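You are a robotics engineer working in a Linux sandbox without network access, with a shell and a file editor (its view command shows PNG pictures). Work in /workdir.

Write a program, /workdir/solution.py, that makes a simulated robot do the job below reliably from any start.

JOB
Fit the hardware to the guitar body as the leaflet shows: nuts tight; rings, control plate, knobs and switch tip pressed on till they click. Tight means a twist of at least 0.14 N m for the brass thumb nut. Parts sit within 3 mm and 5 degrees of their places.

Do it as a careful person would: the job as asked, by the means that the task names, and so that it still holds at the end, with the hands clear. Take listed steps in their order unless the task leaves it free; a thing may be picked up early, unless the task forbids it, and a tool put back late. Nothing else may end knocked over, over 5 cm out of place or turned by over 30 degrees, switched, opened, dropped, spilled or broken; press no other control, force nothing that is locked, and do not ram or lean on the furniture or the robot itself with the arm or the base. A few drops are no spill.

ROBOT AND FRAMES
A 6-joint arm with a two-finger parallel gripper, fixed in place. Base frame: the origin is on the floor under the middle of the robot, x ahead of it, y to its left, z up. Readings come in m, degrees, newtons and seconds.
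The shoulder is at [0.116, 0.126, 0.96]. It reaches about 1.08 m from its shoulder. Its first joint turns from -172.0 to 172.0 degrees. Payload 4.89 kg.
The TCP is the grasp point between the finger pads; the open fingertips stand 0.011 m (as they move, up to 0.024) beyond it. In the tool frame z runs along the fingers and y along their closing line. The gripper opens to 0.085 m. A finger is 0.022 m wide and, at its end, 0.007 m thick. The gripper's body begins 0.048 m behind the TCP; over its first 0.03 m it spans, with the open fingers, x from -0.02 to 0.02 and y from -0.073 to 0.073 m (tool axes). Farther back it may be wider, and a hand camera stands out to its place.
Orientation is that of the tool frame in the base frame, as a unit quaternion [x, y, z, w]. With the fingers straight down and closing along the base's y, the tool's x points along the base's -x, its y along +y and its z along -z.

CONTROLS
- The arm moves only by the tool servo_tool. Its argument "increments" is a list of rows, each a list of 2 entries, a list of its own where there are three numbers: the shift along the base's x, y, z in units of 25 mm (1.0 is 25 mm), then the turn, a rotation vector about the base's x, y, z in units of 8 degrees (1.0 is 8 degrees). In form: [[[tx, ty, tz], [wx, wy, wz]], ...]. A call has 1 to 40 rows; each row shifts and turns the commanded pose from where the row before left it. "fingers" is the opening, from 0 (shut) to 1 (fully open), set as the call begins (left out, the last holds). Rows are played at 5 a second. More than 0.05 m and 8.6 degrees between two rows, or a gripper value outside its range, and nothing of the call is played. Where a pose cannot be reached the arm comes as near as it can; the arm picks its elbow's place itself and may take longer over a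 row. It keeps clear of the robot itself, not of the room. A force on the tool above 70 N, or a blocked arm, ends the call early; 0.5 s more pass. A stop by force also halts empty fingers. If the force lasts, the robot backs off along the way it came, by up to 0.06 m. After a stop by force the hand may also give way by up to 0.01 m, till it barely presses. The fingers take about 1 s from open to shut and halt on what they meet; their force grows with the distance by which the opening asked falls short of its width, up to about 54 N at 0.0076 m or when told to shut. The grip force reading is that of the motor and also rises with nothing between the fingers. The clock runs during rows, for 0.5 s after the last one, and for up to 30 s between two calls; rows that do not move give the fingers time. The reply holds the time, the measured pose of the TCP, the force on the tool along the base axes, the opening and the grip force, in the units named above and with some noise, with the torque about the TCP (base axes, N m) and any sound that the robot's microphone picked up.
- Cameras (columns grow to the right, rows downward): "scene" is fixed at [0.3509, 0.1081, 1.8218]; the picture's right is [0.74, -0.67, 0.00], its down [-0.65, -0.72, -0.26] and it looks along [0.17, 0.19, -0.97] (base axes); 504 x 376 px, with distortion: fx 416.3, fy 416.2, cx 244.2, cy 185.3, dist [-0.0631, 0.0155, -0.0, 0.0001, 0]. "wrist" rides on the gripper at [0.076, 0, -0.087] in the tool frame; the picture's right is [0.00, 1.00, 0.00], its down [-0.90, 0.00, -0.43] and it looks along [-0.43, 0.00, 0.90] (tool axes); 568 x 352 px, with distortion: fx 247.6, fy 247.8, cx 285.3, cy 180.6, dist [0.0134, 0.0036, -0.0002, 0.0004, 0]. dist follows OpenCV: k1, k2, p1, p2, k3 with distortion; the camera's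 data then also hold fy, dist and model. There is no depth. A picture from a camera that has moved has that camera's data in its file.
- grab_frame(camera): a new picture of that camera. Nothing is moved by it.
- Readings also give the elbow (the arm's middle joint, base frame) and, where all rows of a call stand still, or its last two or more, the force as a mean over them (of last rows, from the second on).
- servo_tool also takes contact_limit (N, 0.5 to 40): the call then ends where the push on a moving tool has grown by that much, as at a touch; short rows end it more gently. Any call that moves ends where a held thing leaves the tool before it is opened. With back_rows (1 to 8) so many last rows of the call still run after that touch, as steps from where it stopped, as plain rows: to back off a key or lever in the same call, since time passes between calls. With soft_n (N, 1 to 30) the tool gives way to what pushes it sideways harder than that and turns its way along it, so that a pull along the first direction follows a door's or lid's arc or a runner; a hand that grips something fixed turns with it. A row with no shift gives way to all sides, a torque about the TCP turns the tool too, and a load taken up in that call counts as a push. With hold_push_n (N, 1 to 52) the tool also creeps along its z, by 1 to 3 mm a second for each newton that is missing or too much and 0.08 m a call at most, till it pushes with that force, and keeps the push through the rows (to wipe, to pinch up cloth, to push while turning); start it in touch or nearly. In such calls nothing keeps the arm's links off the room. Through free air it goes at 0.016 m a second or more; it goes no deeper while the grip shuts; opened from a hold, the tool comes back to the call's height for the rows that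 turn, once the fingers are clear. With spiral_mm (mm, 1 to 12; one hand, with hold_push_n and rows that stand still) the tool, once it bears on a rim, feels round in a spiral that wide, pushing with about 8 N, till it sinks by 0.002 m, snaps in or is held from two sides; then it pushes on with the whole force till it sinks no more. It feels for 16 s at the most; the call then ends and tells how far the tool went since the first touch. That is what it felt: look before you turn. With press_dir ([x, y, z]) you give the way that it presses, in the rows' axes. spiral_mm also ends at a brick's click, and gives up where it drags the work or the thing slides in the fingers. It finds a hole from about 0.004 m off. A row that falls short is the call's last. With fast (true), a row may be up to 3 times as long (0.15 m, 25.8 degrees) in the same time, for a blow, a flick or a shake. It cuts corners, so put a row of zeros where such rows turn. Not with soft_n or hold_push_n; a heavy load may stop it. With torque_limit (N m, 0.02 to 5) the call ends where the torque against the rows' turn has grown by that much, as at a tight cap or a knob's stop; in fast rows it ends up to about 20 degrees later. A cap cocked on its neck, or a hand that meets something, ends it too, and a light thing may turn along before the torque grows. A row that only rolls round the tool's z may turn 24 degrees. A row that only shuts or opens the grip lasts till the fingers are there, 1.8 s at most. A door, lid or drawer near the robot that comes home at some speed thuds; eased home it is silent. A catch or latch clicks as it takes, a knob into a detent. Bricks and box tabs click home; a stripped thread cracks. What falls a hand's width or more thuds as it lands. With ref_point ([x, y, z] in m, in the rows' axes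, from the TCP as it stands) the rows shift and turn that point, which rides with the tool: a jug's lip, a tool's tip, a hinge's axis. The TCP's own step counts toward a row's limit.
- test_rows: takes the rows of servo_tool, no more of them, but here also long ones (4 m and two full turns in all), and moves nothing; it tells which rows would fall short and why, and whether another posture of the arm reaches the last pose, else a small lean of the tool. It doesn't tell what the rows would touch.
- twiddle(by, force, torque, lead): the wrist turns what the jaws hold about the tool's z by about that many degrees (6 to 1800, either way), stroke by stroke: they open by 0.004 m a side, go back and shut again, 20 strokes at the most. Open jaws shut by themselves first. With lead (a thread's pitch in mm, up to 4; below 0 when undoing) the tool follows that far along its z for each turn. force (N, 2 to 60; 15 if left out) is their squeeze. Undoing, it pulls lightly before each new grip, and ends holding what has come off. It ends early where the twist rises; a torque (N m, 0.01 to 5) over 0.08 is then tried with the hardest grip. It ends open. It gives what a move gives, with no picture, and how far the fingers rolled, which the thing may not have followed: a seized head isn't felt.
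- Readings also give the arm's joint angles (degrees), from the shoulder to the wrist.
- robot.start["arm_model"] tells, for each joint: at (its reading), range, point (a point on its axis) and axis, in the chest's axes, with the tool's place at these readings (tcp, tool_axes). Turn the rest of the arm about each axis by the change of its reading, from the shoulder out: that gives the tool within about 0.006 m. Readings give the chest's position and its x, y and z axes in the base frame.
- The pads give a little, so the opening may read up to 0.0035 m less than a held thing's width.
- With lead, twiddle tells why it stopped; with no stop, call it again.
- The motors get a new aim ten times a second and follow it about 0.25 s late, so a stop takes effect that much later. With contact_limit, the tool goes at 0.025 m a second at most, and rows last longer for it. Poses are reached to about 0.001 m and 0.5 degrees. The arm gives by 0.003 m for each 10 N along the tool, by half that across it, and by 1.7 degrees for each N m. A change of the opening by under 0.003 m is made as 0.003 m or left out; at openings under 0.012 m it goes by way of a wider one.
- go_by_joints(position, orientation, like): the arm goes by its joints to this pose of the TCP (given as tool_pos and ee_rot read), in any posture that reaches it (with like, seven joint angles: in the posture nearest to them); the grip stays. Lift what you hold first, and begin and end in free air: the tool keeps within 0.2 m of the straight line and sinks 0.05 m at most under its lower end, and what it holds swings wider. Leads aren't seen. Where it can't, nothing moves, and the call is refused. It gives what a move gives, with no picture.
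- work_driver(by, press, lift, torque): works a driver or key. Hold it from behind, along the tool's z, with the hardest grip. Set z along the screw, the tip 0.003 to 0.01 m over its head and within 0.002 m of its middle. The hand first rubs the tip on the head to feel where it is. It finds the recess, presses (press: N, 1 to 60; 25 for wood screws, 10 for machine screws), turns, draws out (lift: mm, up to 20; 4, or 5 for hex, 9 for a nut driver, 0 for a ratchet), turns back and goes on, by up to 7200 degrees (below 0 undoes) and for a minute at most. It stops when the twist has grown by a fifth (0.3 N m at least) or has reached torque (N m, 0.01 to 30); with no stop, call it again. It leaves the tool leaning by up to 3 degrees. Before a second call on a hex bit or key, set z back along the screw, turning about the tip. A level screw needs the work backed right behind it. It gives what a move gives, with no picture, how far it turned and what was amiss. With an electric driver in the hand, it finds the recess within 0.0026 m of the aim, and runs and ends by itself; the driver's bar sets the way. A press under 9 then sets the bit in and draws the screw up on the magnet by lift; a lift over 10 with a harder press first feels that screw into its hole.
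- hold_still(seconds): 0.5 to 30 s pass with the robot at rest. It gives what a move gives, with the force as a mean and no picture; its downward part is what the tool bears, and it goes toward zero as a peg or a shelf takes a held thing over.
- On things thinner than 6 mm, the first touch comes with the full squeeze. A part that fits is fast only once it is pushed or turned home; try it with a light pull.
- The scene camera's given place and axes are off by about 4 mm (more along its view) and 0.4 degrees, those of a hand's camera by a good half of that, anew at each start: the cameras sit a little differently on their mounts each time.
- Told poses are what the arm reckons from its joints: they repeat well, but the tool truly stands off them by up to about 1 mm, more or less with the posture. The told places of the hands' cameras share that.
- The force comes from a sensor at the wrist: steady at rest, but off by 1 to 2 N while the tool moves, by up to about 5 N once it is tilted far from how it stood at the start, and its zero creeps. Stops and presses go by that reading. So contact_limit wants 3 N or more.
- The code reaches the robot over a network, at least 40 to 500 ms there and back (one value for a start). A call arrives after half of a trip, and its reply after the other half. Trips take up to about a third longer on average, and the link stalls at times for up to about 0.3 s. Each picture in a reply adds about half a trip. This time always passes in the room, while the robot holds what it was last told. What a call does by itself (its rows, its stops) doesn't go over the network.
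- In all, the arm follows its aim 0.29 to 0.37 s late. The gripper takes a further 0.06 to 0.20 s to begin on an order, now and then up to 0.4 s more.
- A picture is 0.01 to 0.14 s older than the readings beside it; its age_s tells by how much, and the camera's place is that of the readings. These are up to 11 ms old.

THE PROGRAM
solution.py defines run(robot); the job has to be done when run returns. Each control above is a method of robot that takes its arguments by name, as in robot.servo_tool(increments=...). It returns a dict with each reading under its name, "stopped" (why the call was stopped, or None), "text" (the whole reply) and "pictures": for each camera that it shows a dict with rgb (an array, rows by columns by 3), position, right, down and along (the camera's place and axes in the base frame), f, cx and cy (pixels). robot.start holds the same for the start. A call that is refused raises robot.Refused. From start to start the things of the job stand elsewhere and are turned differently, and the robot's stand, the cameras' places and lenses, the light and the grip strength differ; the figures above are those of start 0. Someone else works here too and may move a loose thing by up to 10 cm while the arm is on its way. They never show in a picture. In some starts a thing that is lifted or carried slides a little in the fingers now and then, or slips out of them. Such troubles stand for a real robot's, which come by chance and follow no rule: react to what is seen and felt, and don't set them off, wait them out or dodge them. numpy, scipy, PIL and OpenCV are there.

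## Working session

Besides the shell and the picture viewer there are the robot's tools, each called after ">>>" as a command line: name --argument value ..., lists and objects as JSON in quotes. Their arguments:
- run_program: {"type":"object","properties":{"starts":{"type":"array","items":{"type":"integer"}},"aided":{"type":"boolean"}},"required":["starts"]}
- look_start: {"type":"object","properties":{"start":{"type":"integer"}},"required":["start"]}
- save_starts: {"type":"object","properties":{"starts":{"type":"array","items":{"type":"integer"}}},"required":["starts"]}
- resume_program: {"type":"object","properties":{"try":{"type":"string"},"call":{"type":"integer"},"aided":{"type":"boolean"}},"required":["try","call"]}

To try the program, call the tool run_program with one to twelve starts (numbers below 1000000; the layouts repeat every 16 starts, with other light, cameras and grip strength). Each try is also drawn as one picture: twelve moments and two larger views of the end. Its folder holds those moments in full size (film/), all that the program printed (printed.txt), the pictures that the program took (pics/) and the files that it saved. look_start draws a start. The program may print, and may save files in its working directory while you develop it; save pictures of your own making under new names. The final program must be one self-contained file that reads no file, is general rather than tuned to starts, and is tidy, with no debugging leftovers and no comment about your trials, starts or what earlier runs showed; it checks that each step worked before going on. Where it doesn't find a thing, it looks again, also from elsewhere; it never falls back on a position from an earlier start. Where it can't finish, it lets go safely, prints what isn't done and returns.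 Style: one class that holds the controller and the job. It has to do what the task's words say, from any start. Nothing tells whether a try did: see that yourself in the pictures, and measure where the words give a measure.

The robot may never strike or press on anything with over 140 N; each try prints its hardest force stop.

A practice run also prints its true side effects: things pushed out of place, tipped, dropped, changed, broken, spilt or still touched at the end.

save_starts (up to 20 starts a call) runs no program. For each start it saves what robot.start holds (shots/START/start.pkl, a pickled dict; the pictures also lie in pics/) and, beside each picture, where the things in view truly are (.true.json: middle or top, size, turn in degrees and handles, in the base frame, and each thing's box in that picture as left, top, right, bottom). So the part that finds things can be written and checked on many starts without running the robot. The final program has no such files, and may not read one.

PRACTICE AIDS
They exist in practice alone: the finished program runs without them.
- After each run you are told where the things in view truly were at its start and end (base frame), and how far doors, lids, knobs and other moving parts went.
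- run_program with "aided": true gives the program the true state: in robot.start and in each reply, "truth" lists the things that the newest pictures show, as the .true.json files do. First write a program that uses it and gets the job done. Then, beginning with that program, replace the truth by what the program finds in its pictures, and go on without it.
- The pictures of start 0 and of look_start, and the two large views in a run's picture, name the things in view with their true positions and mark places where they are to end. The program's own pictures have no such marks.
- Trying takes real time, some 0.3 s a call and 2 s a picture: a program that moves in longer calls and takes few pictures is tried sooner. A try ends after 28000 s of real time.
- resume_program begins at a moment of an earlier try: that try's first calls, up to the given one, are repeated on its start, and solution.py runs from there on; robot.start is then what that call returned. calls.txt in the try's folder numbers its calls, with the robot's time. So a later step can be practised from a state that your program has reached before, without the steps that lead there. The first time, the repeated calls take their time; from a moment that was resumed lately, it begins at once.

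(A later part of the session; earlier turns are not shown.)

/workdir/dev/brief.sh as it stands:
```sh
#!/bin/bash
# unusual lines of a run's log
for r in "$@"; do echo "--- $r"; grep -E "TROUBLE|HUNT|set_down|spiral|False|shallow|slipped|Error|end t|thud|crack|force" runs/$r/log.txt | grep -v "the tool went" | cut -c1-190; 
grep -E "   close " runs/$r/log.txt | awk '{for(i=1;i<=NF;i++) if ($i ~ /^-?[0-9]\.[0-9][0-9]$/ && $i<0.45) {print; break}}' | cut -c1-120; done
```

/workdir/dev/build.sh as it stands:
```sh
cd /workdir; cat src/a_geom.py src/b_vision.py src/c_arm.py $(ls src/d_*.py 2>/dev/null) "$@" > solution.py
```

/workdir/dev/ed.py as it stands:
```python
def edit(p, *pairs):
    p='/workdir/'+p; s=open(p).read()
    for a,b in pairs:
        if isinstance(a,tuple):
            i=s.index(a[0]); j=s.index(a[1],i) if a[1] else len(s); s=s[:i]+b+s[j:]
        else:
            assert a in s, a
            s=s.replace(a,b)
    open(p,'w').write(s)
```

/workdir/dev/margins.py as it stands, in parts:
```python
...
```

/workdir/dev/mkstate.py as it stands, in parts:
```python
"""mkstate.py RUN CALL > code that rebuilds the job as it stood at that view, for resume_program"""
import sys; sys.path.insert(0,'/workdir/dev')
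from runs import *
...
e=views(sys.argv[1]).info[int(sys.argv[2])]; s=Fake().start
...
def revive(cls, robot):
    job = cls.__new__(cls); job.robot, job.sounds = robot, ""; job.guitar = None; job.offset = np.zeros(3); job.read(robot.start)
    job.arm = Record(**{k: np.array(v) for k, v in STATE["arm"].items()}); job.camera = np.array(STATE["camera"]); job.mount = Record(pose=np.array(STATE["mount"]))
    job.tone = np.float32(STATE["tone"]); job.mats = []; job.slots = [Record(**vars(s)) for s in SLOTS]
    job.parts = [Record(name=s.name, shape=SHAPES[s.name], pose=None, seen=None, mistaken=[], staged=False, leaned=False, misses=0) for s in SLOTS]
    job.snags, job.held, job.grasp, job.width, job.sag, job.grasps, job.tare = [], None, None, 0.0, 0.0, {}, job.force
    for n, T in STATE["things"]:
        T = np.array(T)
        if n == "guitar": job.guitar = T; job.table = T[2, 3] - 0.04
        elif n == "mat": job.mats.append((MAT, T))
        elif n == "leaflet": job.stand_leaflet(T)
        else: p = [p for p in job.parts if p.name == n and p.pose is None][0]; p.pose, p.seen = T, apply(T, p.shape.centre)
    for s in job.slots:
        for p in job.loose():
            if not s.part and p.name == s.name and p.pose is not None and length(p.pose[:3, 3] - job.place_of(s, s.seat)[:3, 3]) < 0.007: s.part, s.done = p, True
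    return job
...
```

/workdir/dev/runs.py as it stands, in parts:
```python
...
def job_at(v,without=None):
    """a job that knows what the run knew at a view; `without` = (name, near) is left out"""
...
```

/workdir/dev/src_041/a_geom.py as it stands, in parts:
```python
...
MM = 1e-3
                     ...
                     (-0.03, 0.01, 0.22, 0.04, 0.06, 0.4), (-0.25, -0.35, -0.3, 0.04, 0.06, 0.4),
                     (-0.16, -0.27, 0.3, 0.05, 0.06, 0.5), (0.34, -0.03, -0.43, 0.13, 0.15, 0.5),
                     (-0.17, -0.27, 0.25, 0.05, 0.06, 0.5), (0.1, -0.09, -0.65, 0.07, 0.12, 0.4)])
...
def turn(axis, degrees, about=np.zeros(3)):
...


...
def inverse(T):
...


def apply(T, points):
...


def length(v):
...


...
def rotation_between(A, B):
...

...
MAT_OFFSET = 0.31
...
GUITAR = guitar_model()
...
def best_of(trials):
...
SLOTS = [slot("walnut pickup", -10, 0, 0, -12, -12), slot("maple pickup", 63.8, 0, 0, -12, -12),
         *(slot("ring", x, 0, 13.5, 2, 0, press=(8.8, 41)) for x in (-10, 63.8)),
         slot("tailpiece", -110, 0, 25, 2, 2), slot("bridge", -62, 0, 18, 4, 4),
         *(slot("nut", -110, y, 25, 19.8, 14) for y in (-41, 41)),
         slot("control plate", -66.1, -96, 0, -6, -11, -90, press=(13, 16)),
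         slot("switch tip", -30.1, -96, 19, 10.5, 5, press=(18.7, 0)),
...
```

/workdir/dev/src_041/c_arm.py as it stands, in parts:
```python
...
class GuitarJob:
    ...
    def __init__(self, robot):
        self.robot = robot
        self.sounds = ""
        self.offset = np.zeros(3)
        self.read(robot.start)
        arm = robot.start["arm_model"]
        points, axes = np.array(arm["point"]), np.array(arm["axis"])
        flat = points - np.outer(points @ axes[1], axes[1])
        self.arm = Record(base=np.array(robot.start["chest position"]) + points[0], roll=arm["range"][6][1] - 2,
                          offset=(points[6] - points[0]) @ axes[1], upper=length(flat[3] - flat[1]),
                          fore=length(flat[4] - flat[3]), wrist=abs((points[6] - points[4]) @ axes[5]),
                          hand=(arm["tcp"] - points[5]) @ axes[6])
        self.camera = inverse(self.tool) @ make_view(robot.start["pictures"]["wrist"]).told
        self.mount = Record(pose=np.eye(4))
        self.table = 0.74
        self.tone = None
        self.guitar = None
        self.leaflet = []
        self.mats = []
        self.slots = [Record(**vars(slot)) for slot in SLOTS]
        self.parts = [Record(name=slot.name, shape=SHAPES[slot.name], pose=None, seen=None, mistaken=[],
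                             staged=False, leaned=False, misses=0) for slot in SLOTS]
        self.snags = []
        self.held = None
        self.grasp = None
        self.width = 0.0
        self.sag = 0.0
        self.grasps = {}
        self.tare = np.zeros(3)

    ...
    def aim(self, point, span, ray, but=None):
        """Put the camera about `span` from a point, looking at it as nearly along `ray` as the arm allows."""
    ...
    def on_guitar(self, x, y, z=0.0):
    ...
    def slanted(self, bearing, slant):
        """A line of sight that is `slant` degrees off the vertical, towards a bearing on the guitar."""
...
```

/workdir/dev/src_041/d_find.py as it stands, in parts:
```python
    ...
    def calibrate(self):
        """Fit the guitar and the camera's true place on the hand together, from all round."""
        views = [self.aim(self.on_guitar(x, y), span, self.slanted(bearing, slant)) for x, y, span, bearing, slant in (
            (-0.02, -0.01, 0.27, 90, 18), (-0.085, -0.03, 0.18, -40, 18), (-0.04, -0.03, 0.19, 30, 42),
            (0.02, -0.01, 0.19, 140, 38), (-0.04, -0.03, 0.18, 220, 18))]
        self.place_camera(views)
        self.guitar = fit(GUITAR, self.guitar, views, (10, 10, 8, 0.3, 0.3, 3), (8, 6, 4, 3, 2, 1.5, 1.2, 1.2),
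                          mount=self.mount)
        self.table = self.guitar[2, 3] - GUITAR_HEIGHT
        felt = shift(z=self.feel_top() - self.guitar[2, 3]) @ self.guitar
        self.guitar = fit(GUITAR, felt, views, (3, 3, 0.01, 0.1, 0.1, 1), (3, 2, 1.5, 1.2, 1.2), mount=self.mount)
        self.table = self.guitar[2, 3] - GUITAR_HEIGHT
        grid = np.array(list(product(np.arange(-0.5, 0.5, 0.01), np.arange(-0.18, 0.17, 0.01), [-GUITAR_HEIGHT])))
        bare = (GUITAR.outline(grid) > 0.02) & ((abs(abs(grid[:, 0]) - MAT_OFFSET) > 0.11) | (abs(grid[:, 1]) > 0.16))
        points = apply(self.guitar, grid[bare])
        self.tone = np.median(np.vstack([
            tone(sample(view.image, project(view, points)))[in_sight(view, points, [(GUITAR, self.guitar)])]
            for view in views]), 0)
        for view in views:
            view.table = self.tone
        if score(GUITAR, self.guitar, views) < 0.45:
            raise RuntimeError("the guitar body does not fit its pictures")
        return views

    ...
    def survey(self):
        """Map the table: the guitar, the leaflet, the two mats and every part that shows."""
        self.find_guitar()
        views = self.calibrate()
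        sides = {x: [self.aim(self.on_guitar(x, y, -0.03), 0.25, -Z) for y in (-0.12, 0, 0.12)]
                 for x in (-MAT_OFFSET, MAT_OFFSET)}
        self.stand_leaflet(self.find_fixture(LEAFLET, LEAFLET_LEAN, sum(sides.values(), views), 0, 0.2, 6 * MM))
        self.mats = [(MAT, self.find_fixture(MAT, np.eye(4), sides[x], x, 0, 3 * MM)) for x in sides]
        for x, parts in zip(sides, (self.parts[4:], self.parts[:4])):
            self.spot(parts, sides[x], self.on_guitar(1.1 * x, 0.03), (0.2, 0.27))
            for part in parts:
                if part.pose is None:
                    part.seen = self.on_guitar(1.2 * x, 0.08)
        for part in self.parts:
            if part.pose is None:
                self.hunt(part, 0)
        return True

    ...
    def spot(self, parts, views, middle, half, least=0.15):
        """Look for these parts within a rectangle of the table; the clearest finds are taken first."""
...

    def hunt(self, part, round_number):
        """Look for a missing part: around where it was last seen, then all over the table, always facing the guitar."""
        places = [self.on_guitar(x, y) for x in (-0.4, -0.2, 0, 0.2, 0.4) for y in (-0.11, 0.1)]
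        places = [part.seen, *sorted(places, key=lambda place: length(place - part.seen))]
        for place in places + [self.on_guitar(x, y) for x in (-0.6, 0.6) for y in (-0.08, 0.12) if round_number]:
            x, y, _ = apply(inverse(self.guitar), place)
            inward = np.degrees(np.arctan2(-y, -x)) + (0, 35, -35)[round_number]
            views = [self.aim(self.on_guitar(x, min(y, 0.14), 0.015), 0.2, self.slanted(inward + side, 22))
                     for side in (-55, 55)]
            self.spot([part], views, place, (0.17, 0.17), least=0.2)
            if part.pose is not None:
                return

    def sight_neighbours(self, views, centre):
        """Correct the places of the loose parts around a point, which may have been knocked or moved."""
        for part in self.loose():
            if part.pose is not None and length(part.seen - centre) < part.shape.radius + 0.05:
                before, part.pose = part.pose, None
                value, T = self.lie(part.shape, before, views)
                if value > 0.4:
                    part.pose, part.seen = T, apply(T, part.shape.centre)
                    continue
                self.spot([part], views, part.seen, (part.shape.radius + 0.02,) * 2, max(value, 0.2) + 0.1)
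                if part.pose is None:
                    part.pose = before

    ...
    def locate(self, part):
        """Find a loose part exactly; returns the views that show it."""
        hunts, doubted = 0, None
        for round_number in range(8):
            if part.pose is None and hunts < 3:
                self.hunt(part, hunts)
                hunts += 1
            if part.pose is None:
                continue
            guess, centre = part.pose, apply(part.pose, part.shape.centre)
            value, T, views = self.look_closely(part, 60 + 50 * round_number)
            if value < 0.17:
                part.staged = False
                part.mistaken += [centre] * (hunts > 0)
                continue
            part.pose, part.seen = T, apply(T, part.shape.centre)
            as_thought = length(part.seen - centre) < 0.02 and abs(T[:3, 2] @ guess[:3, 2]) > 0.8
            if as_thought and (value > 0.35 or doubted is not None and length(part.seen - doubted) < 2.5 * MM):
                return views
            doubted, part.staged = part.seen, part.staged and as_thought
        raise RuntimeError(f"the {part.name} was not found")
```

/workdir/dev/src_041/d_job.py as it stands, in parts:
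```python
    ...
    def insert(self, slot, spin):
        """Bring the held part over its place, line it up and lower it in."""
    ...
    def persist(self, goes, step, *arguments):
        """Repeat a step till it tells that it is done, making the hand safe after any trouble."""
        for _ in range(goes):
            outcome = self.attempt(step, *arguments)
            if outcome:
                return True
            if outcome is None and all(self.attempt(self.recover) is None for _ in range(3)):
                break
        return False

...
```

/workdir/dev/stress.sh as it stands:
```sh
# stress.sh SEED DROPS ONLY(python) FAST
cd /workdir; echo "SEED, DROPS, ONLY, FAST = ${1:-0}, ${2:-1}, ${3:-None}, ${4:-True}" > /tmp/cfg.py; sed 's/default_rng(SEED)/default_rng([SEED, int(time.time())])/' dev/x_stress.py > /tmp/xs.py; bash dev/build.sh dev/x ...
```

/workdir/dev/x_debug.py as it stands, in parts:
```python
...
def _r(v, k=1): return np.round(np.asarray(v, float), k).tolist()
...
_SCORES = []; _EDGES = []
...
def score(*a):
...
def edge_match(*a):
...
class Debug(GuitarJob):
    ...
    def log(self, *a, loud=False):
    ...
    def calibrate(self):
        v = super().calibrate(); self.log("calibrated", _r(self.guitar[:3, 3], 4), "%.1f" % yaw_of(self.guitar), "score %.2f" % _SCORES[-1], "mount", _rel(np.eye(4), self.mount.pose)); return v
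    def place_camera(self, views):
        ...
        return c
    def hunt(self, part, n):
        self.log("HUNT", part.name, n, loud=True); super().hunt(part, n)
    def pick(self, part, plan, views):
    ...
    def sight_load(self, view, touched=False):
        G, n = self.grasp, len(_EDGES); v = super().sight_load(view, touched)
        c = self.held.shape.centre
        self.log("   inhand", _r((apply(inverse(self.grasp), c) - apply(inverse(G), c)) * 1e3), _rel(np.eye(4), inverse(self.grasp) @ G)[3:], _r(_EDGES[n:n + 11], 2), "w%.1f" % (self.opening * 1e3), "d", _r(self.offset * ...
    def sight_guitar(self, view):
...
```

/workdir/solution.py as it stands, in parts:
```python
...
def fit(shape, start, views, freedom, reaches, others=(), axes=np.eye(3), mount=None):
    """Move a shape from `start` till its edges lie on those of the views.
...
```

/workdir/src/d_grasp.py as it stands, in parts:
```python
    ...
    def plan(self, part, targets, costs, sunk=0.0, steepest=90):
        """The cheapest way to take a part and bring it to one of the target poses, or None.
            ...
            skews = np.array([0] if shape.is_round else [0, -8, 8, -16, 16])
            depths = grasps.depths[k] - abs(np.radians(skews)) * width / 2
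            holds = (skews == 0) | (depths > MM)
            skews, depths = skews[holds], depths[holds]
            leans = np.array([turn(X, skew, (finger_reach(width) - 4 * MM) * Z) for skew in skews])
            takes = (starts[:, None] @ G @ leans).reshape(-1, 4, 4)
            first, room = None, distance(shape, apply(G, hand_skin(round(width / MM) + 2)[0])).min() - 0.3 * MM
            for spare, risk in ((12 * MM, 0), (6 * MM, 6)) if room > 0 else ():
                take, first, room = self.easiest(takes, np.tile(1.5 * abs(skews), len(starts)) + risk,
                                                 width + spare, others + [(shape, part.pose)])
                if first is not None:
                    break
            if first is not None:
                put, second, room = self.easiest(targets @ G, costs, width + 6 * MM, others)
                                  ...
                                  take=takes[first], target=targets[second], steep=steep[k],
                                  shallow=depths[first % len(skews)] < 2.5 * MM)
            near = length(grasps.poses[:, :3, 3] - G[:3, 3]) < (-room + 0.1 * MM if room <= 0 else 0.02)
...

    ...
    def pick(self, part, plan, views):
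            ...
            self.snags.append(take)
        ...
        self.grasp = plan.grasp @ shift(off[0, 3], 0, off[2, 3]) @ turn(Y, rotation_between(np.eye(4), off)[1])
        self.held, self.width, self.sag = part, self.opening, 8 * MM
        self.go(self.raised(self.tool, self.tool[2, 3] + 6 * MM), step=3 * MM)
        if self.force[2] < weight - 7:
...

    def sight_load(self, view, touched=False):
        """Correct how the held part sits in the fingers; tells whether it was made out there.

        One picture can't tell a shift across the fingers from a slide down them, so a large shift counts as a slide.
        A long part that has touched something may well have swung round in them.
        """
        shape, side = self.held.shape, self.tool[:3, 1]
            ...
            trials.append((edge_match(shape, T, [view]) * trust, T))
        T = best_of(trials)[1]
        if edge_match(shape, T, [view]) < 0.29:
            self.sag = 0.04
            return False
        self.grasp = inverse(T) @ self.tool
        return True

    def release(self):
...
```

```bash
cd /workdir && cp -r src dev/src_042 && python3 - <<'E'
import sys; sys.path.insert(0,'dev')
from ed import edit
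edit('src/a_geom.py',('(0.34, -0.03, -0.43, 0.13, 0.15, 0.5)','(0.4, 0.0, -0.4, 0.14, 0.16, 0.5)'))
edit('src/c_arm.py',
('''                             staged=False, leaned=False, misses=0) for slot in SLOTS]''','''                             staged=False, leaned=False, misses=0, searches=0) for slot in SLOTS]'''),
('''        self.width = 0.0
''','''        self.width = 0.0
        self.skew = 0.0
'''))
edit('src/d_find.py',
('if score(GUITAR, self.guitar, views) < 0.45:','if edge_match(GUITAR, self.guitar, views) < 0.42:'),
('''        sides = {x: [self.aim(self.on_guitar(x, y, -0.03), 0.25, -Z) for y in (-0.12, 0, 0.12)]
                 for x in (-MAT_OFFSET, MAT_OFFSET)}
''','''        sides = {x: [self.aim(self.on_guitar(x * out, y, -0.03), 0.25, -Z)
                     for out, y in ((1, -0.12), (1, 0), (1, 0.12), (1.3, 0.05))] for x in (-MAT_OFFSET, MAT_OFFSET)}
'''),
('''                self.hunt(part, 0)
''','''                next(self.hunt(part, rounds=1), None)
'''),
(('    def hunt(self, part, round_number):','    def sight_neighbours'),
'''    def hunt(self, part, rounds):
        """Look for a missing part around where it was last seen, then all over the table, always facing the guitar.

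        Yields whenever it has taken something for the part, and goes on from there if that was a mistake.
        """
        places = [self.on_guitar(x, y) for x in (-0.4, -0.2, 0, 0.2, 0.4) for y in (-0.11, 0.1)]
        places = [part.seen, *sorted(places, key=lambda place: length(place - part.seen))]
        places += [self.on_guitar(x, y) for x in (-0.6, 0.6) for y in (-0.08, 0.12) if rounds > 1]
        for swerve, place in product((0, 35, -35)[:rounds], places):
            x, y, _ = apply(inverse(self.guitar), place)
            inward = np.degrees(np.arctan2(-y, -x)) + swerve
            views = [self.aim(self.on_guitar(x, min(y, 0.14), 0.015), 0.2, self.slanted(inward + side, 22))
                     for side in (-55, 55)]
            for _ in range(2):
                self.spot([part], views, place, (0.17, 0.17), least=0.2)
                if part.pose is None:
                    break
                yield True

'''),
('''        hunts, doubted = 0, None
        for round_number in range(8):
            if part.pose is None and hunts < 3:
                self.hunt(part, hunts)
                hunts += 1
            if part.pose is None:
                continue
''','''        finds, is_hunted, doubted = self.hunt(part, rounds=3), False, None
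        for round_number in range(16):
            is_hunted = is_hunted or part.pose is None
            if part.pose is None and not next(finds, False):
                break
'''),
('''[centre] * (hunts > 0)''','''[centre] * is_hunted'''),
('''        raise RuntimeError(f"the {part.name} was not found")''','''        part.searches += 1
        raise RuntimeError(f"the {part.name} was not found")'''))
edit('src/d_grasp.py',
('''np.tile(1.5 * abs(skews), len(starts)) + risk,''','''np.tile((1 + 25 * width) * abs(skews), len(starts)) + risk,'''),
('''                                  shallow=depths[first % len(skews)] < 2.5 * MM)''','''                                  skew=skews[first % len(skews)], shallow=depths[first % len(skews)] < 2.5 * MM)'''),
('''        self.held, self.width, self.sag = part, self.opening, 8 * MM
''','''        self.held, self.width, self.skew, self.sag = part, self.opening, plan.skew, 8 * MM
'''),
('''        A long part that has touched something may well have swung round in them.
''','''        A long part that has touched something may well have swung round in them, and one taken askew may stay so.
'''),
('''        T = best_of(trials)[1]
        if edge_match(shape, T, [view]) < 0.29:
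            self.sag = 0.04
            return False
        self.grasp = inverse(T) @ self.tool
''','''        for share in (0.5, 1.0) if self.skew else ():
            guess = turn(self.tool[:3, 0], -share * self.skew, pads) @ start
            T = fit(shape, guess, [view], (0.8, 1.2, 0.5, 2, 0.7, 0.3), (4, 3, 2, 1.5, 1.2), axes=self.tool[:3, :3])
            trials.append((0.92 * edge_match(shape, T, [view]), T))
        T = best_of(trials)[1]
        if edge_match(shape, T, [view]) < 0.27:
            self.sag = 0.04
            return False
        self.grasp, self.skew = inverse(T) @ self.tool, 0.0
'''))
edit('src/d_job.py',
('''        """Repeat a step till it tells that it is done, making the hand safe after any trouble."""''',
 '''        """Repeat a step till it tells that it is done or a part is lost, making the hand safe after any trouble."""'''),
('''                break
        return False

    def do(self):''','''                break
            if any(part.searches > 2 for part in self.parts):
                break
        return False

    def do(self):'''))
edit('dev/x_debug.py',
('''    def hunt(self, part, n):
        self.log("HUNT", part.name, n, loud=True); super().hunt(part, n)''','''    def hunt(self, part, rounds):
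        self.log("HUNT", part.name, rounds, loud=True); yield from super().hunt(part, rounds)'''),
('''"score %.2f" % _SCORES[-1]''','''"edges %.2f" % _EDGES[-1]'''),
('''_r(_EDGES[n:n + 11], 2), "w%.1f" % (self.opening * 1e3), "d"''','''_r(_EDGES[n:-1], 2), "w%.1f" % (self.opening * 1e3), "d"'''))
edit('dev/mkstate.py',('misses=0)','misses=0, searches=0)'),('job.guitar = None;','job.guitar = None; job.skew = 0.0;'))
E
bash dev/build.sh; awk 'length>120' solution.py; cat > dev/t12.py <<'E'
import sys,re; sys.path.insert(0,'/workdir/dev')
from runs import *
# replay sight_load on the first in-hand view of some picks, with the skew of the plan (both signs for the record)
for r,c in [('038_start27',73),('041_start43',77),('041_start36',299),('041_start43',207),('038_start27',195),('038_start24',61)]:
    V=views(r); c=min(k for k in V.calls if k>=c and V.info[k]['held']); v=V[c]; n,T0=v.e['held']; out=[]
    for skew in (0,-8,8):
        job=job_at(v); job.tool=v.e['tool']; job.held=[p for p in job.parts if p.name==n][0]; job.grasp=inverse(T0)@job.tool; job.width=v.e['opening']; job.skew=skew
        ok=job.sight_load(v); T=job.tool@inverse(job.grasp); S=job.held.shape
        out.append('%+d: %.2f %s %s'%(skew,edge_match(S,T,[v]),(rotation_between(T0,T)@job.tool[:3,:3]).round(1),((apply(T,S.centre)-apply(T0,S.centre))@job.tool[:3,:3]*1e3).round(1)))
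    # the skew that was really used, from the picture before the pick
    p=V[max(k for k in V.calls if k<c and 'pick' in V.info[k]['why'])]
    print(r,c,n,'tool y rise %.1f'%np.degrees(np.arcsin(p.e['tool'][2,1])),*out,sep=' | ')
E
python3 dev/t12.py
```

```text
038_start27 | 73 | maple pickup | tool y rise 8.0 | +0: 0.30 [ 0.1 -0.1 -0.1] [ 0.1 -0.1 -0. ] | -8: 0.68 [ 7.5  0.5 -0. ] [-0.2 -0.5 -0.2] | +8: 0.30 [ 0.1 -0.1 -0.1] [ 0.1 -0.1 -0. ]
041_start43 | 77 | maple pickup | tool y rise 8.1 | +0: 0.31 [ 0.   0.3 -0.1] [-0.1  0.1 -0. ] | -8: 0.71 [7.8 0.8 0. ] [-0.3 -0.5 -0.3] | +8: 0.31 [ 0.   0.3 -0.1] [-0.1  0.1 -0. ]
041_start36 | 299 | bridge | tool y rise -7.8 | +0: 0.36 [ 0.  -0.1  0.1] [-0.4  0.5  0. ] | -8: 0.36 [ 0.  -0.1  0.1] [-0.4  0.5  0. ] | +8: 0.62 [-7.7 -0.3  0. ] [-0.4  2.6 -0.3]
041_start43 | 209 | tailpiece | tool y rise -8.0 | +0: 0.71 [-0.  -0.2  0. ] [-0.8 -0.2  0.1] | -8: 0.71 [-0.  -0.2  0. ] [-0.8 -0.2  0.1] | +8: 0.75 [-7.6 -0.2  0. ] [-0.7  0.5 -0. ]
038_start27 | 198 | tailpiece | tool y rise -8.0 | +0: 0.73 [-0.  -0.5  0.1] [-0.5 -0.1  0. ] | -8: 0.73 [-0.  -0.5  0.1] [-0.5 -0.1  0. ] | +8: 0.78 [-4.  -0.5  0.1] [-0.5  0.2  0.1]
038_start24 | 61 | walnut pickup | tool y rise 9.3 | +0: 0.77 [ 0.  -0.8  0. ] [-0.4 -0.1  0.2] | -8: 0.77 [ 0.  -0.8  0. ] [-0.4 -0.1  0.2] | +8: 0.77 [ 0.  -0.8  0. ] [-0.4 -0.1  0.2]
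```

```bash
cd /workdir && python3 - <<'E'
import sys; sys.path.insert(0,'dev')
from ed import edit
edit('src/d_grasp.py',('(0.92 * edge_match(shape, T, [view]), T)','(edge_match(shape, T, [view]), T)'))
E
bash dev/build.sh dev/x_debug.py && python3 -c "import solution"
```

```text
(no output)
```

>>> run_program --starts '[200,306,310,316,315,313]'

```text
start 200: the program ran to its end; ended at 2064 s after 724 calls; force stops 0; side effects: none; picture: runs/044_start200/film.png
truly, at the start (base frame, m): guitar body middle [0.721, 0.488, 0.773], turned -45.0 degrees; maple pickup middle [0.951, 0.336, 0.762], turned -45.0 degrees; walnut pickup middle [1.066, 0.264, 0.76], turned -171.0 degrees; bridge middle [0.359, 0.71, 0.747], turned 114.0 degrees; tailpiece middle [0.523, 0.7, 0.755], turned 40.0 degrees; pickup ring middle [0.859, 0.244, 0.753], turned -45.0 degrees; pickup ring middle [0.916, 0.188, 0.753], turned -45.0 degrees; brass thumb nut middle [0.529, 0.605, 0.746], turned -22.0 degrees; brass thumb nut middle [0.503, 0.84, 0.746], turned -84.0 degrees; control plate middle [0.47, 0.675, 0.764], turned -45.0 degrees; wooden knob middle [0.393, 0.586, 0.748], turned -131.0 degrees; wooden knob middle [0.536, 0.774, 0.757], turned -123.0 degrees; switch tip middle [0.376, 0.648, 0.755], turned -103.0 degrees; hardware board middle [0.488, 0.693, 0.744], turned -45.0 degrees
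truly, at the end (base frame, m): guitar body middle [0.714, 0.488, 0.773], turned -45.0 degrees; maple pickup middle [0.76, 0.444, 0.781], turned -45.0 degrees; walnut pickup middle [0.708, 0.496, 0.781], turned -45.0 degrees; bridge middle [0.671, 0.532, 0.791], turned 135.0 degrees; tailpiece middle [0.637, 0.565, 0.788], turned -45.0 degrees; pickup ring middle [0.708, 0.496, 0.785], turned 135.0 degrees; pickup ring middle [0.76, 0.443, 0.785], turned 135.0 degrees; brass thumb nut middle [0.608, 0.537, 0.8], turned 27.0 degrees; brass thumb nut middle [0.666, 0.595, 0.8], turned -20.0 degrees; control plate middle [0.601, 0.467, 0.784], turned -45.0 degrees; wooden knob middle [0.575, 0.493, 0.793], turned -150.0 degrees; wooden knob middle [0.601, 0.467, 0.793], turned -135.0 degrees; switch tip middle [0.626, 0.442, 0.794], turned -72.0 degrees; guitar leaflet middle [0.929, 0.7, 0.873], turned -47.0 degrees; hardware board middle [0.488, 0.693, 0.744], turned -45.0 degrees; red patch lead middle [0.68, 0.935, 0.748]
[34] HUNT bridge 1
Trouble: the walnut pickup has slipped out of the fingers
[55] HUNT walnut pickup 3
[93]    guitar [-4.4, -4.9, 0.1, 0.2, 0.0, -0.2] [0.14, 0.71, 0.24, 0.35]
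Trouble: the guitar body has moved
Trouble: the fingers did not close on the bridge
[310] HUNT bridge 3
Trouble: the nut has slipped out of the fingers
[425] HUNT nut 3
[719] inspect nut False 0.27 [-0.0, 0.2, 13.7, -0.6, -0.7, -0.0]
All the hardware is fitted.
[724] end t2064 cpu 257

start 306: the program ran to its end; ended at 1458 s after 518 calls; force stops 0; side effects: none; picture: runs/044_start306/film.png
truly, at the start (base frame, m): guitar body middle [0.565, 0.473, 0.773], turned -42.0 degrees; maple pickup middle [0.822, 0.351, 0.762], turned -47.0 degrees; walnut pickup middle [0.95, 0.28, 0.757], turned -51.0 degrees; bridge middle [0.356, 0.803, 0.756], turned -112.0 degrees; tailpiece middle [0.394, 0.741, 0.755], turned -45.0 degrees; pickup ring middle [0.736, 0.292, 0.753], turned 95.0 degrees; pickup ring middle [0.815, 0.215, 0.753], turned 131.0 degrees; brass thumb nut middle [0.317, 0.704, 0.755], turned -45.0 degrees; brass thumb nut middle [0.431, 0.876, 0.746], turned -109.0 degrees; control plate middle [0.351, 0.624, 0.764], turned -36.0 degrees; wooden knob middle [0.24, 0.718, 0.748], turned 32.0 degrees; wooden knob middle [0.3, 0.777, 0.748], turned 47.0 degrees; switch tip middle [0.257, 0.622, 0.755], turned -148.0 degrees; hardware board middle [0.346, 0.693, 0.744], turned -45.0 degrees
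truly, at the end (base frame, m): guitar body middle [0.565, 0.473, 0.773], turned -42.0 degrees; maple pickup middle [0.614, 0.432, 0.781], turned 138.0 degrees; walnut pickup middle [0.559, 0.481, 0.781], turned 138.0 degrees; bridge middle [0.52, 0.515, 0.791], turned -42.0 degrees; tailpiece middle [0.484, 0.546, 0.788], turned -42.0 degrees; pickup ring middle [0.559, 0.481, 0.785], turned 139.0 degrees; pickup ring middle [0.614, 0.432, 0.785], turned 139.0 degrees; brass thumb nut middle [0.457, 0.517, 0.8], turned -108.0 degrees; brass thumb nut middle [0.511, 0.578, 0.8], turned 2.0 degrees; control plate middle [0.453, 0.446, 0.784], turned -41.0 degrees; wooden knob middle [0.426, 0.47, 0.793], turned -79.0 degrees; wooden knob middle [0.453, 0.446, 0.793], turned -60.0 degrees; switch tip middle [0.48, 0.422, 0.794], turned -168.0 degrees; hardware board middle [0.346, 0.693, 0.744], turned -45.0 degrees; guitar leaflet middle [0.772, 0.686, 0.873], turned -51.0 degrees
All the hardware is fitted.
[518] end t1458 cpu 132

start 310: the program ran to its end; ended at 1463 s after 570 calls; force stops 0; side effects: none; picture: runs/044_start310/film.png
truly, at the start (base frame, m): guitar body middle [0.697, 0.406, 0.773], turned -41.0 degrees; maple pickup middle [0.964, 0.274, 0.762], turned 3.0 degrees; walnut pickup middle [1.021, 0.2, 0.762], turned -51.0 degrees; bridge middle [0.412, 0.687, 0.747], turned -68.0 degrees; tailpiece middle [0.536, 0.67, 0.755], turned -45.0 degrees; pickup ring middle [0.869, 0.181, 0.753], turned -51.0 degrees; pickup ring middle [0.947, 0.137, 0.753], turned -75.0 degrees; brass thumb nut middle [0.556, 0.617, 0.755], turned -45.0 degrees; brass thumb nut middle [0.494, 0.79, 0.746], turned -86.0 degrees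; control plate middle [0.456, 0.582, 0.764], turned -132.0 degrees; wooden knob middle [0.393, 0.513, 0.748], turned 113.0 degrees; wooden knob middle [0.376, 0.597, 0.757], turned 124.0 degrees; switch tip middle [0.597, 0.635, 0.755], turned 171.0 degrees
truly, at the end (base frame, m): guitar body middle [0.696, 0.406, 0.773], turned -41.0 degrees; maple pickup middle [0.745, 0.366, 0.781], turned -41.0 degrees; walnut pickup middle [0.69, 0.413, 0.781], turned 139.0 degrees; bridge middle [0.65, 0.448, 0.791], turned 139.0 degrees; tailpiece middle [0.615, 0.48, 0.788], turned -41.0 degrees; pickup ring middle [0.689, 0.414, 0.785], turned -41.0 degrees; pickup ring middle [0.745, 0.365, 0.785], turned -41.0 degrees; brass thumb nut middle [0.587, 0.449, 0.8], turned -67.0 degrees; brass thumb nut middle [0.641, 0.51, 0.8], turned -12.0 degrees; control plate middle [0.584, 0.378, 0.784], turned -41.0 degrees; wooden knob middle [0.557, 0.402, 0.793], turned 102.0 degrees; wooden knob middle [0.584, 0.378, 0.793], turned 87.0 degrees; switch tip middle [0.611, 0.355, 0.794], turned -48.0 degrees; hardware board middle [0.488, 0.622, 0.744], turned -45.0 degrees; guitar leaflet middle [0.929, 0.626, 0.873], turned -40.0 degrees
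All the hardware is fitted.
[570] end t1463 cpu 150

start 316: the program ran to its end; ended at 1476 s after 563 calls; force stops 0; side effects: none; picture: runs/044_start316/film.png
truly, at the start (base frame, m): guitar body middle [0.578, 0.361, 0.773], turned -48.0 degrees; maple pickup middle [0.827, 0.269, 0.762], turned -147.0 degrees; walnut pickup middle [0.975, 0.191, 0.758], turned 30.0 degrees; bridge middle [0.361, 0.679, 0.756], turned -53.0 degrees; tailpiece middle [0.426, 0.632, 0.755], turned -48.0 degrees; pickup ring middle [0.772, 0.149, 0.753], turned -30.0 degrees; pickup ring middle [0.862, 0.138, 0.753], turned 139.0 degrees; brass thumb nut middle [0.396, 0.649, 0.755], turned 42.0 degrees; brass thumb nut middle [0.515, 0.682, 0.746], turned 2.0 degrees; control plate middle [0.357, 0.57, 0.764], turned -48.0 degrees; wooden knob middle [0.276, 0.594, 0.757], turned -32.0 degrees; wooden knob middle [0.306, 0.63, 0.757], turned -69.0 degrees; switch tip middle [0.343, 0.428, 0.746], turned -98.0 degrees; hardware board middle [0.376, 0.586, 0.744], turned -48.0 degrees
truly, at the end (base frame, m): guitar body middle [0.578, 0.361, 0.773], turned -48.0 degrees; maple pickup middle [0.622, 0.315, 0.781], turned 132.0 degrees; walnut pickup middle [0.572, 0.369, 0.781], turned 132.0 degrees; bridge middle [0.537, 0.407, 0.791], turned -48.0 degrees; tailpiece middle [0.505, 0.443, 0.788], turned -48.0 degrees; pickup ring middle [0.572, 0.369, 0.785], turned 132.0 degrees; pickup ring middle [0.622, 0.314, 0.785], turned -47.0 degrees; brass thumb nut middle [0.474, 0.415, 0.8], turned 74.0 degrees; brass thumb nut middle [0.535, 0.471, 0.8], turned -47.0 degrees; control plate middle [0.463, 0.346, 0.784], turned -48.0 degrees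; wooden knob middle [0.439, 0.372, 0.793], turned -52.0 degrees; wooden knob middle [0.463, 0.346, 0.793], turned -84.0 degrees; hardware board middle [0.377, 0.587, 0.744], turned -47.0 degrees; guitar leaflet middle [0.82, 0.587, 0.873], turned -40.0 degrees; red patch lead middle [0.574, 0.829, 0.748]
[463] HUNT knob 3
[558] inspect nut False 0.31 [0.2, 0.1, 13.8, -0.2, -0.5, 0.0]
All the hardware is fitted.
[563] end t1476 cpu 152

start 315: the program ran to its end; ended at 1623 s after 540 calls; force stops 0; side effects: none; picture: runs/044_start315/film.png
truly, at the start (base frame, m): guitar body middle [0.685, 0.453, 0.773], turned -45.0 degrees; maple pickup middle [0.935, 0.3, 0.762], turned 110.0 degrees; walnut pickup middle [1.002, 0.206, 0.76], turned -67.0 degrees; bridge middle [0.471, 0.74, 0.756], turned -45.0 degrees; tailpiece middle [0.539, 0.6, 0.746], turned 143.0 degrees; pickup ring middle [0.835, 0.206, 0.753], turned -38.0 degrees; pickup ring middle [0.901, 0.148, 0.753], turned -66.0 degrees; brass thumb nut middle [0.502, 0.632, 0.755], turned 0.0 degrees; brass thumb nut middle [0.508, 0.838, 0.746], turned -4.0 degrees; control plate middle [0.435, 0.64, 0.764], turned -45.0 degrees; wooden knob middle [0.393, 0.545, 0.757], turned -121.0 degrees; wooden knob middle [0.406, 0.743, 0.748], turned -158.0 degrees; switch tip middle [0.558, 0.684, 0.755], turned -19.0 degrees
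truly, at the end (base frame, m): guitar body middle [0.685, 0.453, 0.773], turned -45.0 degrees; maple pickup middle [0.731, 0.408, 0.781], turned 135.0 degrees; walnut pickup middle [0.68, 0.46, 0.781], turned 135.0 degrees; bridge middle [0.642, 0.497, 0.791], turned -45.0 degrees; tailpiece middle [0.608, 0.531, 0.788], turned 135.0 degrees; pickup ring middle [0.679, 0.461, 0.785], turned 135.0 degrees; pickup ring middle [0.732, 0.408, 0.785], turned -45.0 degrees; brass thumb nut middle [0.58, 0.502, 0.8], turned -34.0 degrees; brass thumb nut middle [0.638, 0.56, 0.8], turned 91.0 degrees; control plate middle [0.572, 0.432, 0.784], turned -45.0 degrees; wooden knob middle [0.547, 0.458, 0.793], turned -126.0 degrees; wooden knob middle [0.572, 0.432, 0.793], turned 97.0 degrees; switch tip middle [0.597, 0.407, 0.794], turned -82.0 degrees; hardware board middle [0.454, 0.657, 0.744], turned -45.0 degrees; guitar leaflet middle [0.888, 0.656, 0.873], turned -44.0 degrees
All the hardware is fitted.
[540] end t1623 cpu 128

start 313: the program ran to its end; ended at 1500 s after 543 calls; force stops 0; side effects: none; picture: runs/044_start313/film.png
truly, at the start (base frame, m): guitar body middle [0.615, 0.523, 0.773], turned -45.0 degrees; maple pickup middle [0.828, 0.391, 0.762], turned -42.0 degrees; walnut pickup middle [0.981, 0.32, 0.753], turned 156.0 degrees; bridge middle [0.392, 0.838, 0.756], turned -127.0 degrees; tailpiece middle [0.43, 0.776, 0.755], turned -45.0 degrees; pickup ring middle [0.741, 0.295, 0.753], turned -42.0 degrees; pickup ring middle [0.801, 0.241, 0.753], turned -42.0 degrees; brass thumb nut middle [0.476, 0.675, 0.746], turned 46.0 degrees; brass thumb nut middle [0.535, 0.771, 0.748], turned -20.0 degrees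; control plate middle [0.364, 0.711, 0.764], turned -45.0 degrees; wooden knob middle [0.284, 0.764, 0.748], turned 93.0 degrees; wooden knob middle [0.364, 0.576, 0.748], turned 107.0 degrees; switch tip middle [0.342, 0.791, 0.755], turned 144.0 degrees; pickup board middle [0.808, 0.309, 0.744], turned -42.0 degrees
truly, at the end (base frame, m): guitar body middle [0.615, 0.523, 0.773], turned -45.0 degrees; maple pickup middle [0.661, 0.479, 0.781], turned -44.0 degrees; walnut pickup middle [0.609, 0.531, 0.781], turned -44.0 degrees; bridge middle [0.572, 0.568, 0.791], turned 135.0 degrees; tailpiece middle [0.538, 0.602, 0.788], turned -45.0 degrees; pickup ring middle [0.609, 0.531, 0.785], turned 136.0 degrees; pickup ring middle [0.661, 0.479, 0.785], turned 135.0 degrees; brass thumb nut middle [0.509, 0.572, 0.8], turned -44.0 degrees; brass thumb nut middle [0.566, 0.63, 0.8], turned 54.0 degrees; control plate middle [0.501, 0.502, 0.784], turned -45.0 degrees; wooden knob middle [0.501, 0.502, 0.793], turned -15.0 degrees; wooden knob middle [0.476, 0.527, 0.793], turned 22.0 degrees; switch tip middle [0.527, 0.477, 0.794], turned -53.0 degrees; hardware board middle [0.382, 0.728, 0.744], turned -45.0 degrees; guitar leaflet middle [0.824, 0.728, 0.873], turned -48.0 degrees; pickup board middle [0.808, 0.309, 0.744], turned -42.0 degrees
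All the hardware is fitted.
[543] end t1500 cpu 119
```

```bash
cd /workdir; bash dev/brief.sh $(ls runs | grep ^043); python3 dev/margins.py 043; grep -h calibrated runs/043*/log.txt
```

```text
grep: runs/043*/log.txt: No such file or directory
```

```bash
cd /workdir; bash dev/brief.sh $(ls runs | grep ^044) | grep -v set_down; python3 dev/margins.py 044 | cut -c1-150; grep -h calibrated runs/044*/log.txt
```

```text
--- 044_start200
[34 t68] HUNT bridge 1
[53 t167] TROUBLE the walnut pickup has slipped out of the fingers
[55 t170] HUNT walnut pickup 3
[84 t257]    push {'hold_push_n': 12, 'spiral_mm': 2, 'press_dir': [0, 0, -1]} [-5.6, -4.1, -13.4, -0.0, -0.2] F [1.5, -0.3, 7.5]
[93 t272] TROUBLE the guitar body has moved
[292 t735] TROUBLE the fingers did not close on the bridge
[310 t795] HUNT bridge 3
[423 t1240] TROUBLE the nut has slipped out of the fingers
[425 t1244] HUNT nut 3
[719 t2048] inspect nut False 0.27 [-0.0, 0.2, 13.7, -0.6, -0.7, -0.0]
[724 t2064] end t2064 cpu 257
[282 t695]    close bridge 0.18 [0.465, 0.663, 0.776] t161 2
[286 t712]    close bridge 0.20 [0.467, 0.662, 0.775] t164 2
[298 t748]    close bridge 0.23 [0.466, 0.664, 0.769] t168 2
[302 t764]    close bridge 0.18 [0.465, 0.662, 0.776] t166 2
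[306 t779]    close bridge 0.21 [0.479, 0.671, 0.778] t167 2
[310 t795]    close bridge 0.13 [0.483, 0.673, 0.775] t179 2
[412 t1214]    close nut 0.44 [0.503, 0.839, 0.746] t0 2
[435 t1270]    close nut 0.35 [0.505, 0.853, 0.749] t90 3
--- 044_start306
[409 t1235]    push {'hold_push_n': 12, 'spiral_mm': 2, 'press_dir': [0, 0, -1]} [1.3, 1.9, 9.3, 1.3, -0.8] F [-0.0, 0.3, 7.0]
[518 t1458] end t1458 cpu 132
--- 044_start310
[410 t1166] pick switch [0.594, 0.636, 0.756] t92 c82 w12+12 tilt 17/75 tip [1.8, 0.0, 16.0] shallow
[570 t1463] end t1463 cpu 150
--- 044_start313
[361 t1131]    push {'hold_push_n': 12, 'spiral_mm': 2, 'press_dir': [0, 0, -1]} [-0.0, -0.3, -7.4, -0.0, -0.3] F [-1.8, -0.1, 8.8]
[435 t1291]    push {'hold_push_n': 12, 'spiral_mm': 2, 'press_dir': [0, 0, -1]} [-0.7, 0.4, 4.4, -0.1, 0.1] F [-1.7, 0.1, 7.4]
[543 t1500] end t1500 cpu 119
--- 044_start315
[540 t1623] end t1623 cpu 128
--- 044_start316
[463 t1285] HUNT knob 3
[558 t1462] inspect nut False 0.31 [0.2, 0.1, 13.8, -0.2, -0.5, 0.0]
[563 t1476] end t1476 cpu 152
[245 t514]    close nut 0.41 [0.397, 0.649, 0.758] t89 3
[377 t1115]    close switch tip 0.41 [0.344, 0.429, 0.746] t90 3
[463 t1285]    close knob 0.14 [0.279, 0.594, 0.757] t0 2
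close bridge 13 med 0.52 0.18@044/200:282 0.18@044/200:302 0.20@044/200:286 0.21@044/200:306 0.23@044/200:298
close control plate 6 med 0.68 0.57@044/200:523 0.63@044/306:348 0.66@044/316:327 0.68@044/310:360 0.72@044/313:342
close knob 12 med 0.70 0.50@044/316:515 0.52@044/200:675 0.54@044/200:628 0.58@044/316:471 0.62@044/306:475
close maple pickup 6 med 0.56 0.46@044/306:66 0.51@044/200:133 0.56@044/315:71 0.56@044/316:65 0.62@044/310:68
close nut 15 med 0.55 0.35@044/200:435 0.41@044/316:245 0.44@044/200:412 0.49@044/306:258 0.49@044/313:296
close ring 12 med 0.83 0.58@044/200:163 0.60@044/200:203 0.74@044/306:102 0.78@044/306:152 0.78@044/310:141
close switch tip 12 med 0.67 0.41@044/316:377 0.47@044/200:588 0.50@044/306:391 0.51@044/310:410 0.52@044/316:419
close tailpiece 6 med 0.68 0.61@044/200:251 0.67@044/310:187 0.68@044/313:190 0.68@044/316:183 0.69@044/315:191
close walnut pickup 8 med 0.61 0.52@044/310:38 0.54@044/200:63 0.54@044/306:38 0.57@044/200:43 0.61@044/315:38
guitar  239 med 0.65 0.14@044/200:93 0.47@044/310:507 0.49@044/310:321 0.50@044/310:371 0.50@044/310:489
inhand bridge 14 med 0.68 0.56@044/306:239 0.57@044/306:241 0.59@044/310:251 0.60@044/310:249 0.62@044/200:332
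inhand control plate 13 med 0.65 0.59@044/310:371 0.60@044/200:534 0.60@044/200:536 0.62@044/306:360 0.64@044/306:362
inhand knob 24 med 0.65 0.57@044/310:489 0.60@044/310:491 0.61@044/316:482 0.62@044/313:514 0.63@044/200:685
inhand maple pickup 12 med 0.72 0.58@044/306:80 0.59@044/306:78 0.60@044/310:81 0.61@044/310:79 0.68@044/316:78
inhand nut 26 med 0.63 0.53@044/310:323 0.54@044/310:321 0.55@044/200:446 0.58@044/306:315 0.59@044/306:313
inhand ring 24 med 0.77 0.71@044/306:112 0.71@044/306:114 0.71@044/306:163 0.72@044/310:110 0.73@044/310:108
inhand switch tip 18 med 0.48 0.33@044/310:449 0.34@044/310:451 0.41@044/200:600 0.41@044/200:602 0.43@044/316:433
inhand tailpiece 12 med 0.73 0.67@044/306:204 0.67@044/306:206 0.68@044/200:264 0.69@044/310:197 0.70@044/310:199
inhand walnut pickup 16 med 0.72 0.64@044/306:51 0.66@044/200:77 0.67@044/306:49 0.69@044/313:50 0.69@044/316:50
inspect bridge 12 med 0.56 0.46@044/306:254T 0.49@044/306:517T 0.53@044/200:719T 0.53@044/310:569T 0.54@044/310:265T
inspect control plate 12 med 0.67 0.46@044/200:723T 0.54@044/306:517T 0.64@044/316:562T 0.65@044/313:542T 0.65@044/315:539T
inspect knob 24 med 0.63 0.43@044/200:660T 0.49@044/200:723T 0.49@044/316:500T 0.49@044/316:562T 0.54@044/200:699T
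inspect maple pickup 12 med 0.47 0.39@044/200:159T 0.40@044/200:719T 0.41@044/306:517T 0.41@044/310:569T 0.45@044/316:95T
inspect nut 38 med 0.56 0.27@044/200:719F 0.31@044/316:558F 0.37@044/306:517T 0.41@044/310:569T 0.46@044/313:542T
inspect ring 24 med 0.77 0.56@044/200:234T 0.58@044/200:719T 0.60@044/200:187T 0.65@044/200:719T 0.65@044/316:558T
inspect switch tip 12 med 0.47 0.33@044/200:723T 0.38@044/200:613T 0.41@044/316:562T 0.42@044/306:517T 0.44@044/310:569T
inspect tailpiece 12 med 0.57 0.39@044/200:719T 0.44@044/316:558T 0.45@044/306:517T 0.45@044/310:569T 0.50@044/313:542T
inspect walnut pickup 12 med 0.60 0.44@044/200:129T 0.52@044/316:61T 0.53@044/306:62T 0.55@044/200:719T 0.56@044/310:64T
[18 t43] calibrated [0.7218, 0.4877, 0.7798] -45.3 edges 0.72 mount [-1.1, 2.1, 1.2, -0.1, -0.2, 0.2]
[18 t42] calibrated [0.5671, 0.4744, 0.7796] -41.7 edges 0.68 mount [2.6, 2.0, 1.8, -0.1, 0.0, -0.3]
[18 t38] calibrated [0.697, 0.4088, 0.7802] -41.0 edges 0.67 mount [0.5, 0.8, -0.1, -0.0, 0.1, -0.2]
[18 t40] calibrated [0.6153, 0.5241, 0.7801] -45.2 edges 0.74 mount [-0.1, -0.7, 4.0, 0.0, 0.0, 0.4]
[18 t47] calibrated [0.6859, 0.4522, 0.7797] -45.1 edges 0.73 mount [-1.6, -3.7, 3.5, -0.1, -0.1, -0.1]
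[18 t37] calibrated [0.58, 0.3621, 0.7799] -47.8 edges 0.73 mount [-1.2, -1.5, 0.3, 0.1, -0.1, 0.2]
```

```bash
cd /workdir && python3 -c "
import cv2
a=cv2.imread('runs/044_start316/film.png'); cv2.imwrite('dev/a.png',a[600:])"; awk -F'[][ ]' '$2>=50 && $2<=125' runs/044_start200/log.txt | cut -c1-210
```

```text
[52 t164]    picked w70.0 edges [0.66, 0.66] moved [0.2, 0.4, -0.1] off [-0.2, 0.0, -0.1, 0.0, 0.1, 0.0]
[52 t164] insert walnut pickup
[53 t167]    reply stopped in row 6: the held thing left the tool; the commanded pose is now the measured one {} tcp [365.7, 64.5, 59.3] w62.9 F [-0.6, -0.6, 0.8]
[53 t167] TROUBLE the walnut pickup has slipped out of the fingers
[55 t170] ==== fill walnut pickup
[55 t170] HUNT walnut pickup 3
[59 t180]    cand walnut pickup ['0.78 [1.072, 0.224, 0.753] t0', '0.28 [1.057, 0.218, 0.753] t0']
[63 t188]    close walnut pickup 0.54 [1.072, 0.224, 0.753] t0 2
[63 t188] pick walnut [1.072, 0.224, 0.753] t0 c72 w70+12 tilt 35/35 tip [-12.9, 0.0, 20.3] 
[69 t212]    lower [425.8, 42.2, 24.1] -> [425.4, 42.8, -4.4] free F [0.6, -0.3, 1.0]
[73 t219]    picked w70.0 edges [0.78, 0.69] moved [-0.1, -0.2, -0.0] off [0.0, 0.0, -0.2, 0.0, 0.1, 0.0]
[73 t219] insert walnut pickup
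[75 t225]    inhand [0.1, 0.4, 0.1] [-0.1, -0.0, 0.1] [0.71, 0.71, 0.72, 0.62, 0.5, 0.75, 0.69, 0.56, 0.64, 0.48, 0.53] w70.0 d [-0.7, -0.1, 0.3] 
[75 t225]    guitar [-0.4, -0.1, -0.1, -0.0, -0.0, 0.1] [0.73]
[77 t228]    inhand [0.0, 0.1, -0.1] [-0.0, -0.0, -0.0] [0.65, 0.66, 0.61, 0.6, 0.45, 0.66, 0.64, 0.58, 0.6, 0.42, 0.5] w70.0 d [-0.6, 0.1, 0.6] 
[77 t228]    guitar [-0.1, 0.0, -0.0, -0.0, -0.0, -0.1] [0.72]
[83 t240]    lower [0.0, 0.0, 2.1, -0.2, -0.4] -> [-0.3, 0.1, -10.5, 0.0, -0.1] touch F [1.0, 0.5, 1.3]
[84 t257]    reply None {'the tool went since the first touch': [-0.0069, 0.0007, -0.0029]} tcp [7.0, -4.8, 20.4] w70.0 F [0.2, -0.1, 6.6]
[84 t257]    push {'hold_push_n': 12, 'spiral_mm': 2, 'press_dir': [0, 0, -1]} [-5.6, -4.1, -13.4, -0.0, -0.2] F [1.5, -0.3, 7.5]
[91 t266]    inhand [-1.2, 0.3, 0.1] [0.0, 0.6, -0.0] [0.73, 0.51, 0.52, 0.52, 0.52, 0.7, 0.75, 0.58, 0.63, 0.43, 0.56] w70.0 d [-0.4, -0.1, 0.2] 
[93 t272]    guitar [-4.4, -4.9, 0.1, 0.2, 0.0, -0.2] [0.14, 0.71, 0.24, 0.35]
[93 t272] TROUBLE the guitar body has moved
[94 t274] set_down [172.0, -126.0, -40.0] [0.0, 0.0, 1.0]
[96 t280]    inhand [0.0, 0.1, -0.1] [-0.0, 0.2, -0.0] [0.7, 0.71, 0.7, 0.69, 0.44, 0.63, 0.75, 0.51, 0.65, 0.44, 0.62] w70.0 d [-0.7, 0.3, 0.4] 
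[98 t286]    lower [182.2, -126.2, 14.2, 0.0, -0.1] -> [181.9, -126.3, -37.2, 0.0, -0.1] free F [0.2, 0.2, -0.4]
[99 t288]    lower [181.9, -126.3, -37.2, 0.0, -0.1] -> [181.6, -126.1, -41.6, -0.1, -0.2] touch F [0.4, 0.6, 2.0]
[101 t292] ==== fill walnut pickup
[105 t300]    close walnut pickup 0.88 [0.746, 0.277, 0.753] t0 2
[105 t300] pick walnut [0.746, 0.277, 0.753] t0 c15 w70+12 tilt 0/0 tip [0.0, 0.0, 13.5] 
[109 t311]    lower [172.5, -125.5, 20.2] -> [172.4, -125.1, -7.9] free F [0.1, 0.8, 0.2]
[113 t318]    picked w70.0 edges [0.7, 0.7] moved [-0.3, 0.2, -0.0] off [0.1, 0.0, -0.1, 0.0, -0.3, 0.0]
[113 t318] insert walnut pickup
[115 t324]    inhand [0.2, -0.0, -0.0] [0.1, 0.3, -0.0] [0.74, 0.74, 0.27, 0.24, 0.2, 0.74, 0.74, 0.69, 0.54, 0.36, 0.5] w70.0 d [-0.5, -0.3, 0.5] 
[115 t324]    guitar [0.5, 0.2, 0.0, -0.0, -0.0, 0.1] [0.72]
[117 t326]    inhand [0.1, 0.0, -0.1] [0.1, 0.3, -0.0] [0.74, 0.74, 0.35, 0.35, 0.21, 0.74, 0.74, 0.68, 0.57, 0.36, 0.35] w70.0 d [-0.6, -0.2, 0.3] 
[117 t326]    guitar [-0.1, -0.1, -0.0, 0.0, 0.0, -0.0] [0.69]
[120 t334]    lower [-0.1, 0.4, 1.8, -0.1, 0.5] -> [0.2, 0.1, -11.7, -0.3, 0.1] free F [0.2, 0.7, 2.8]
```

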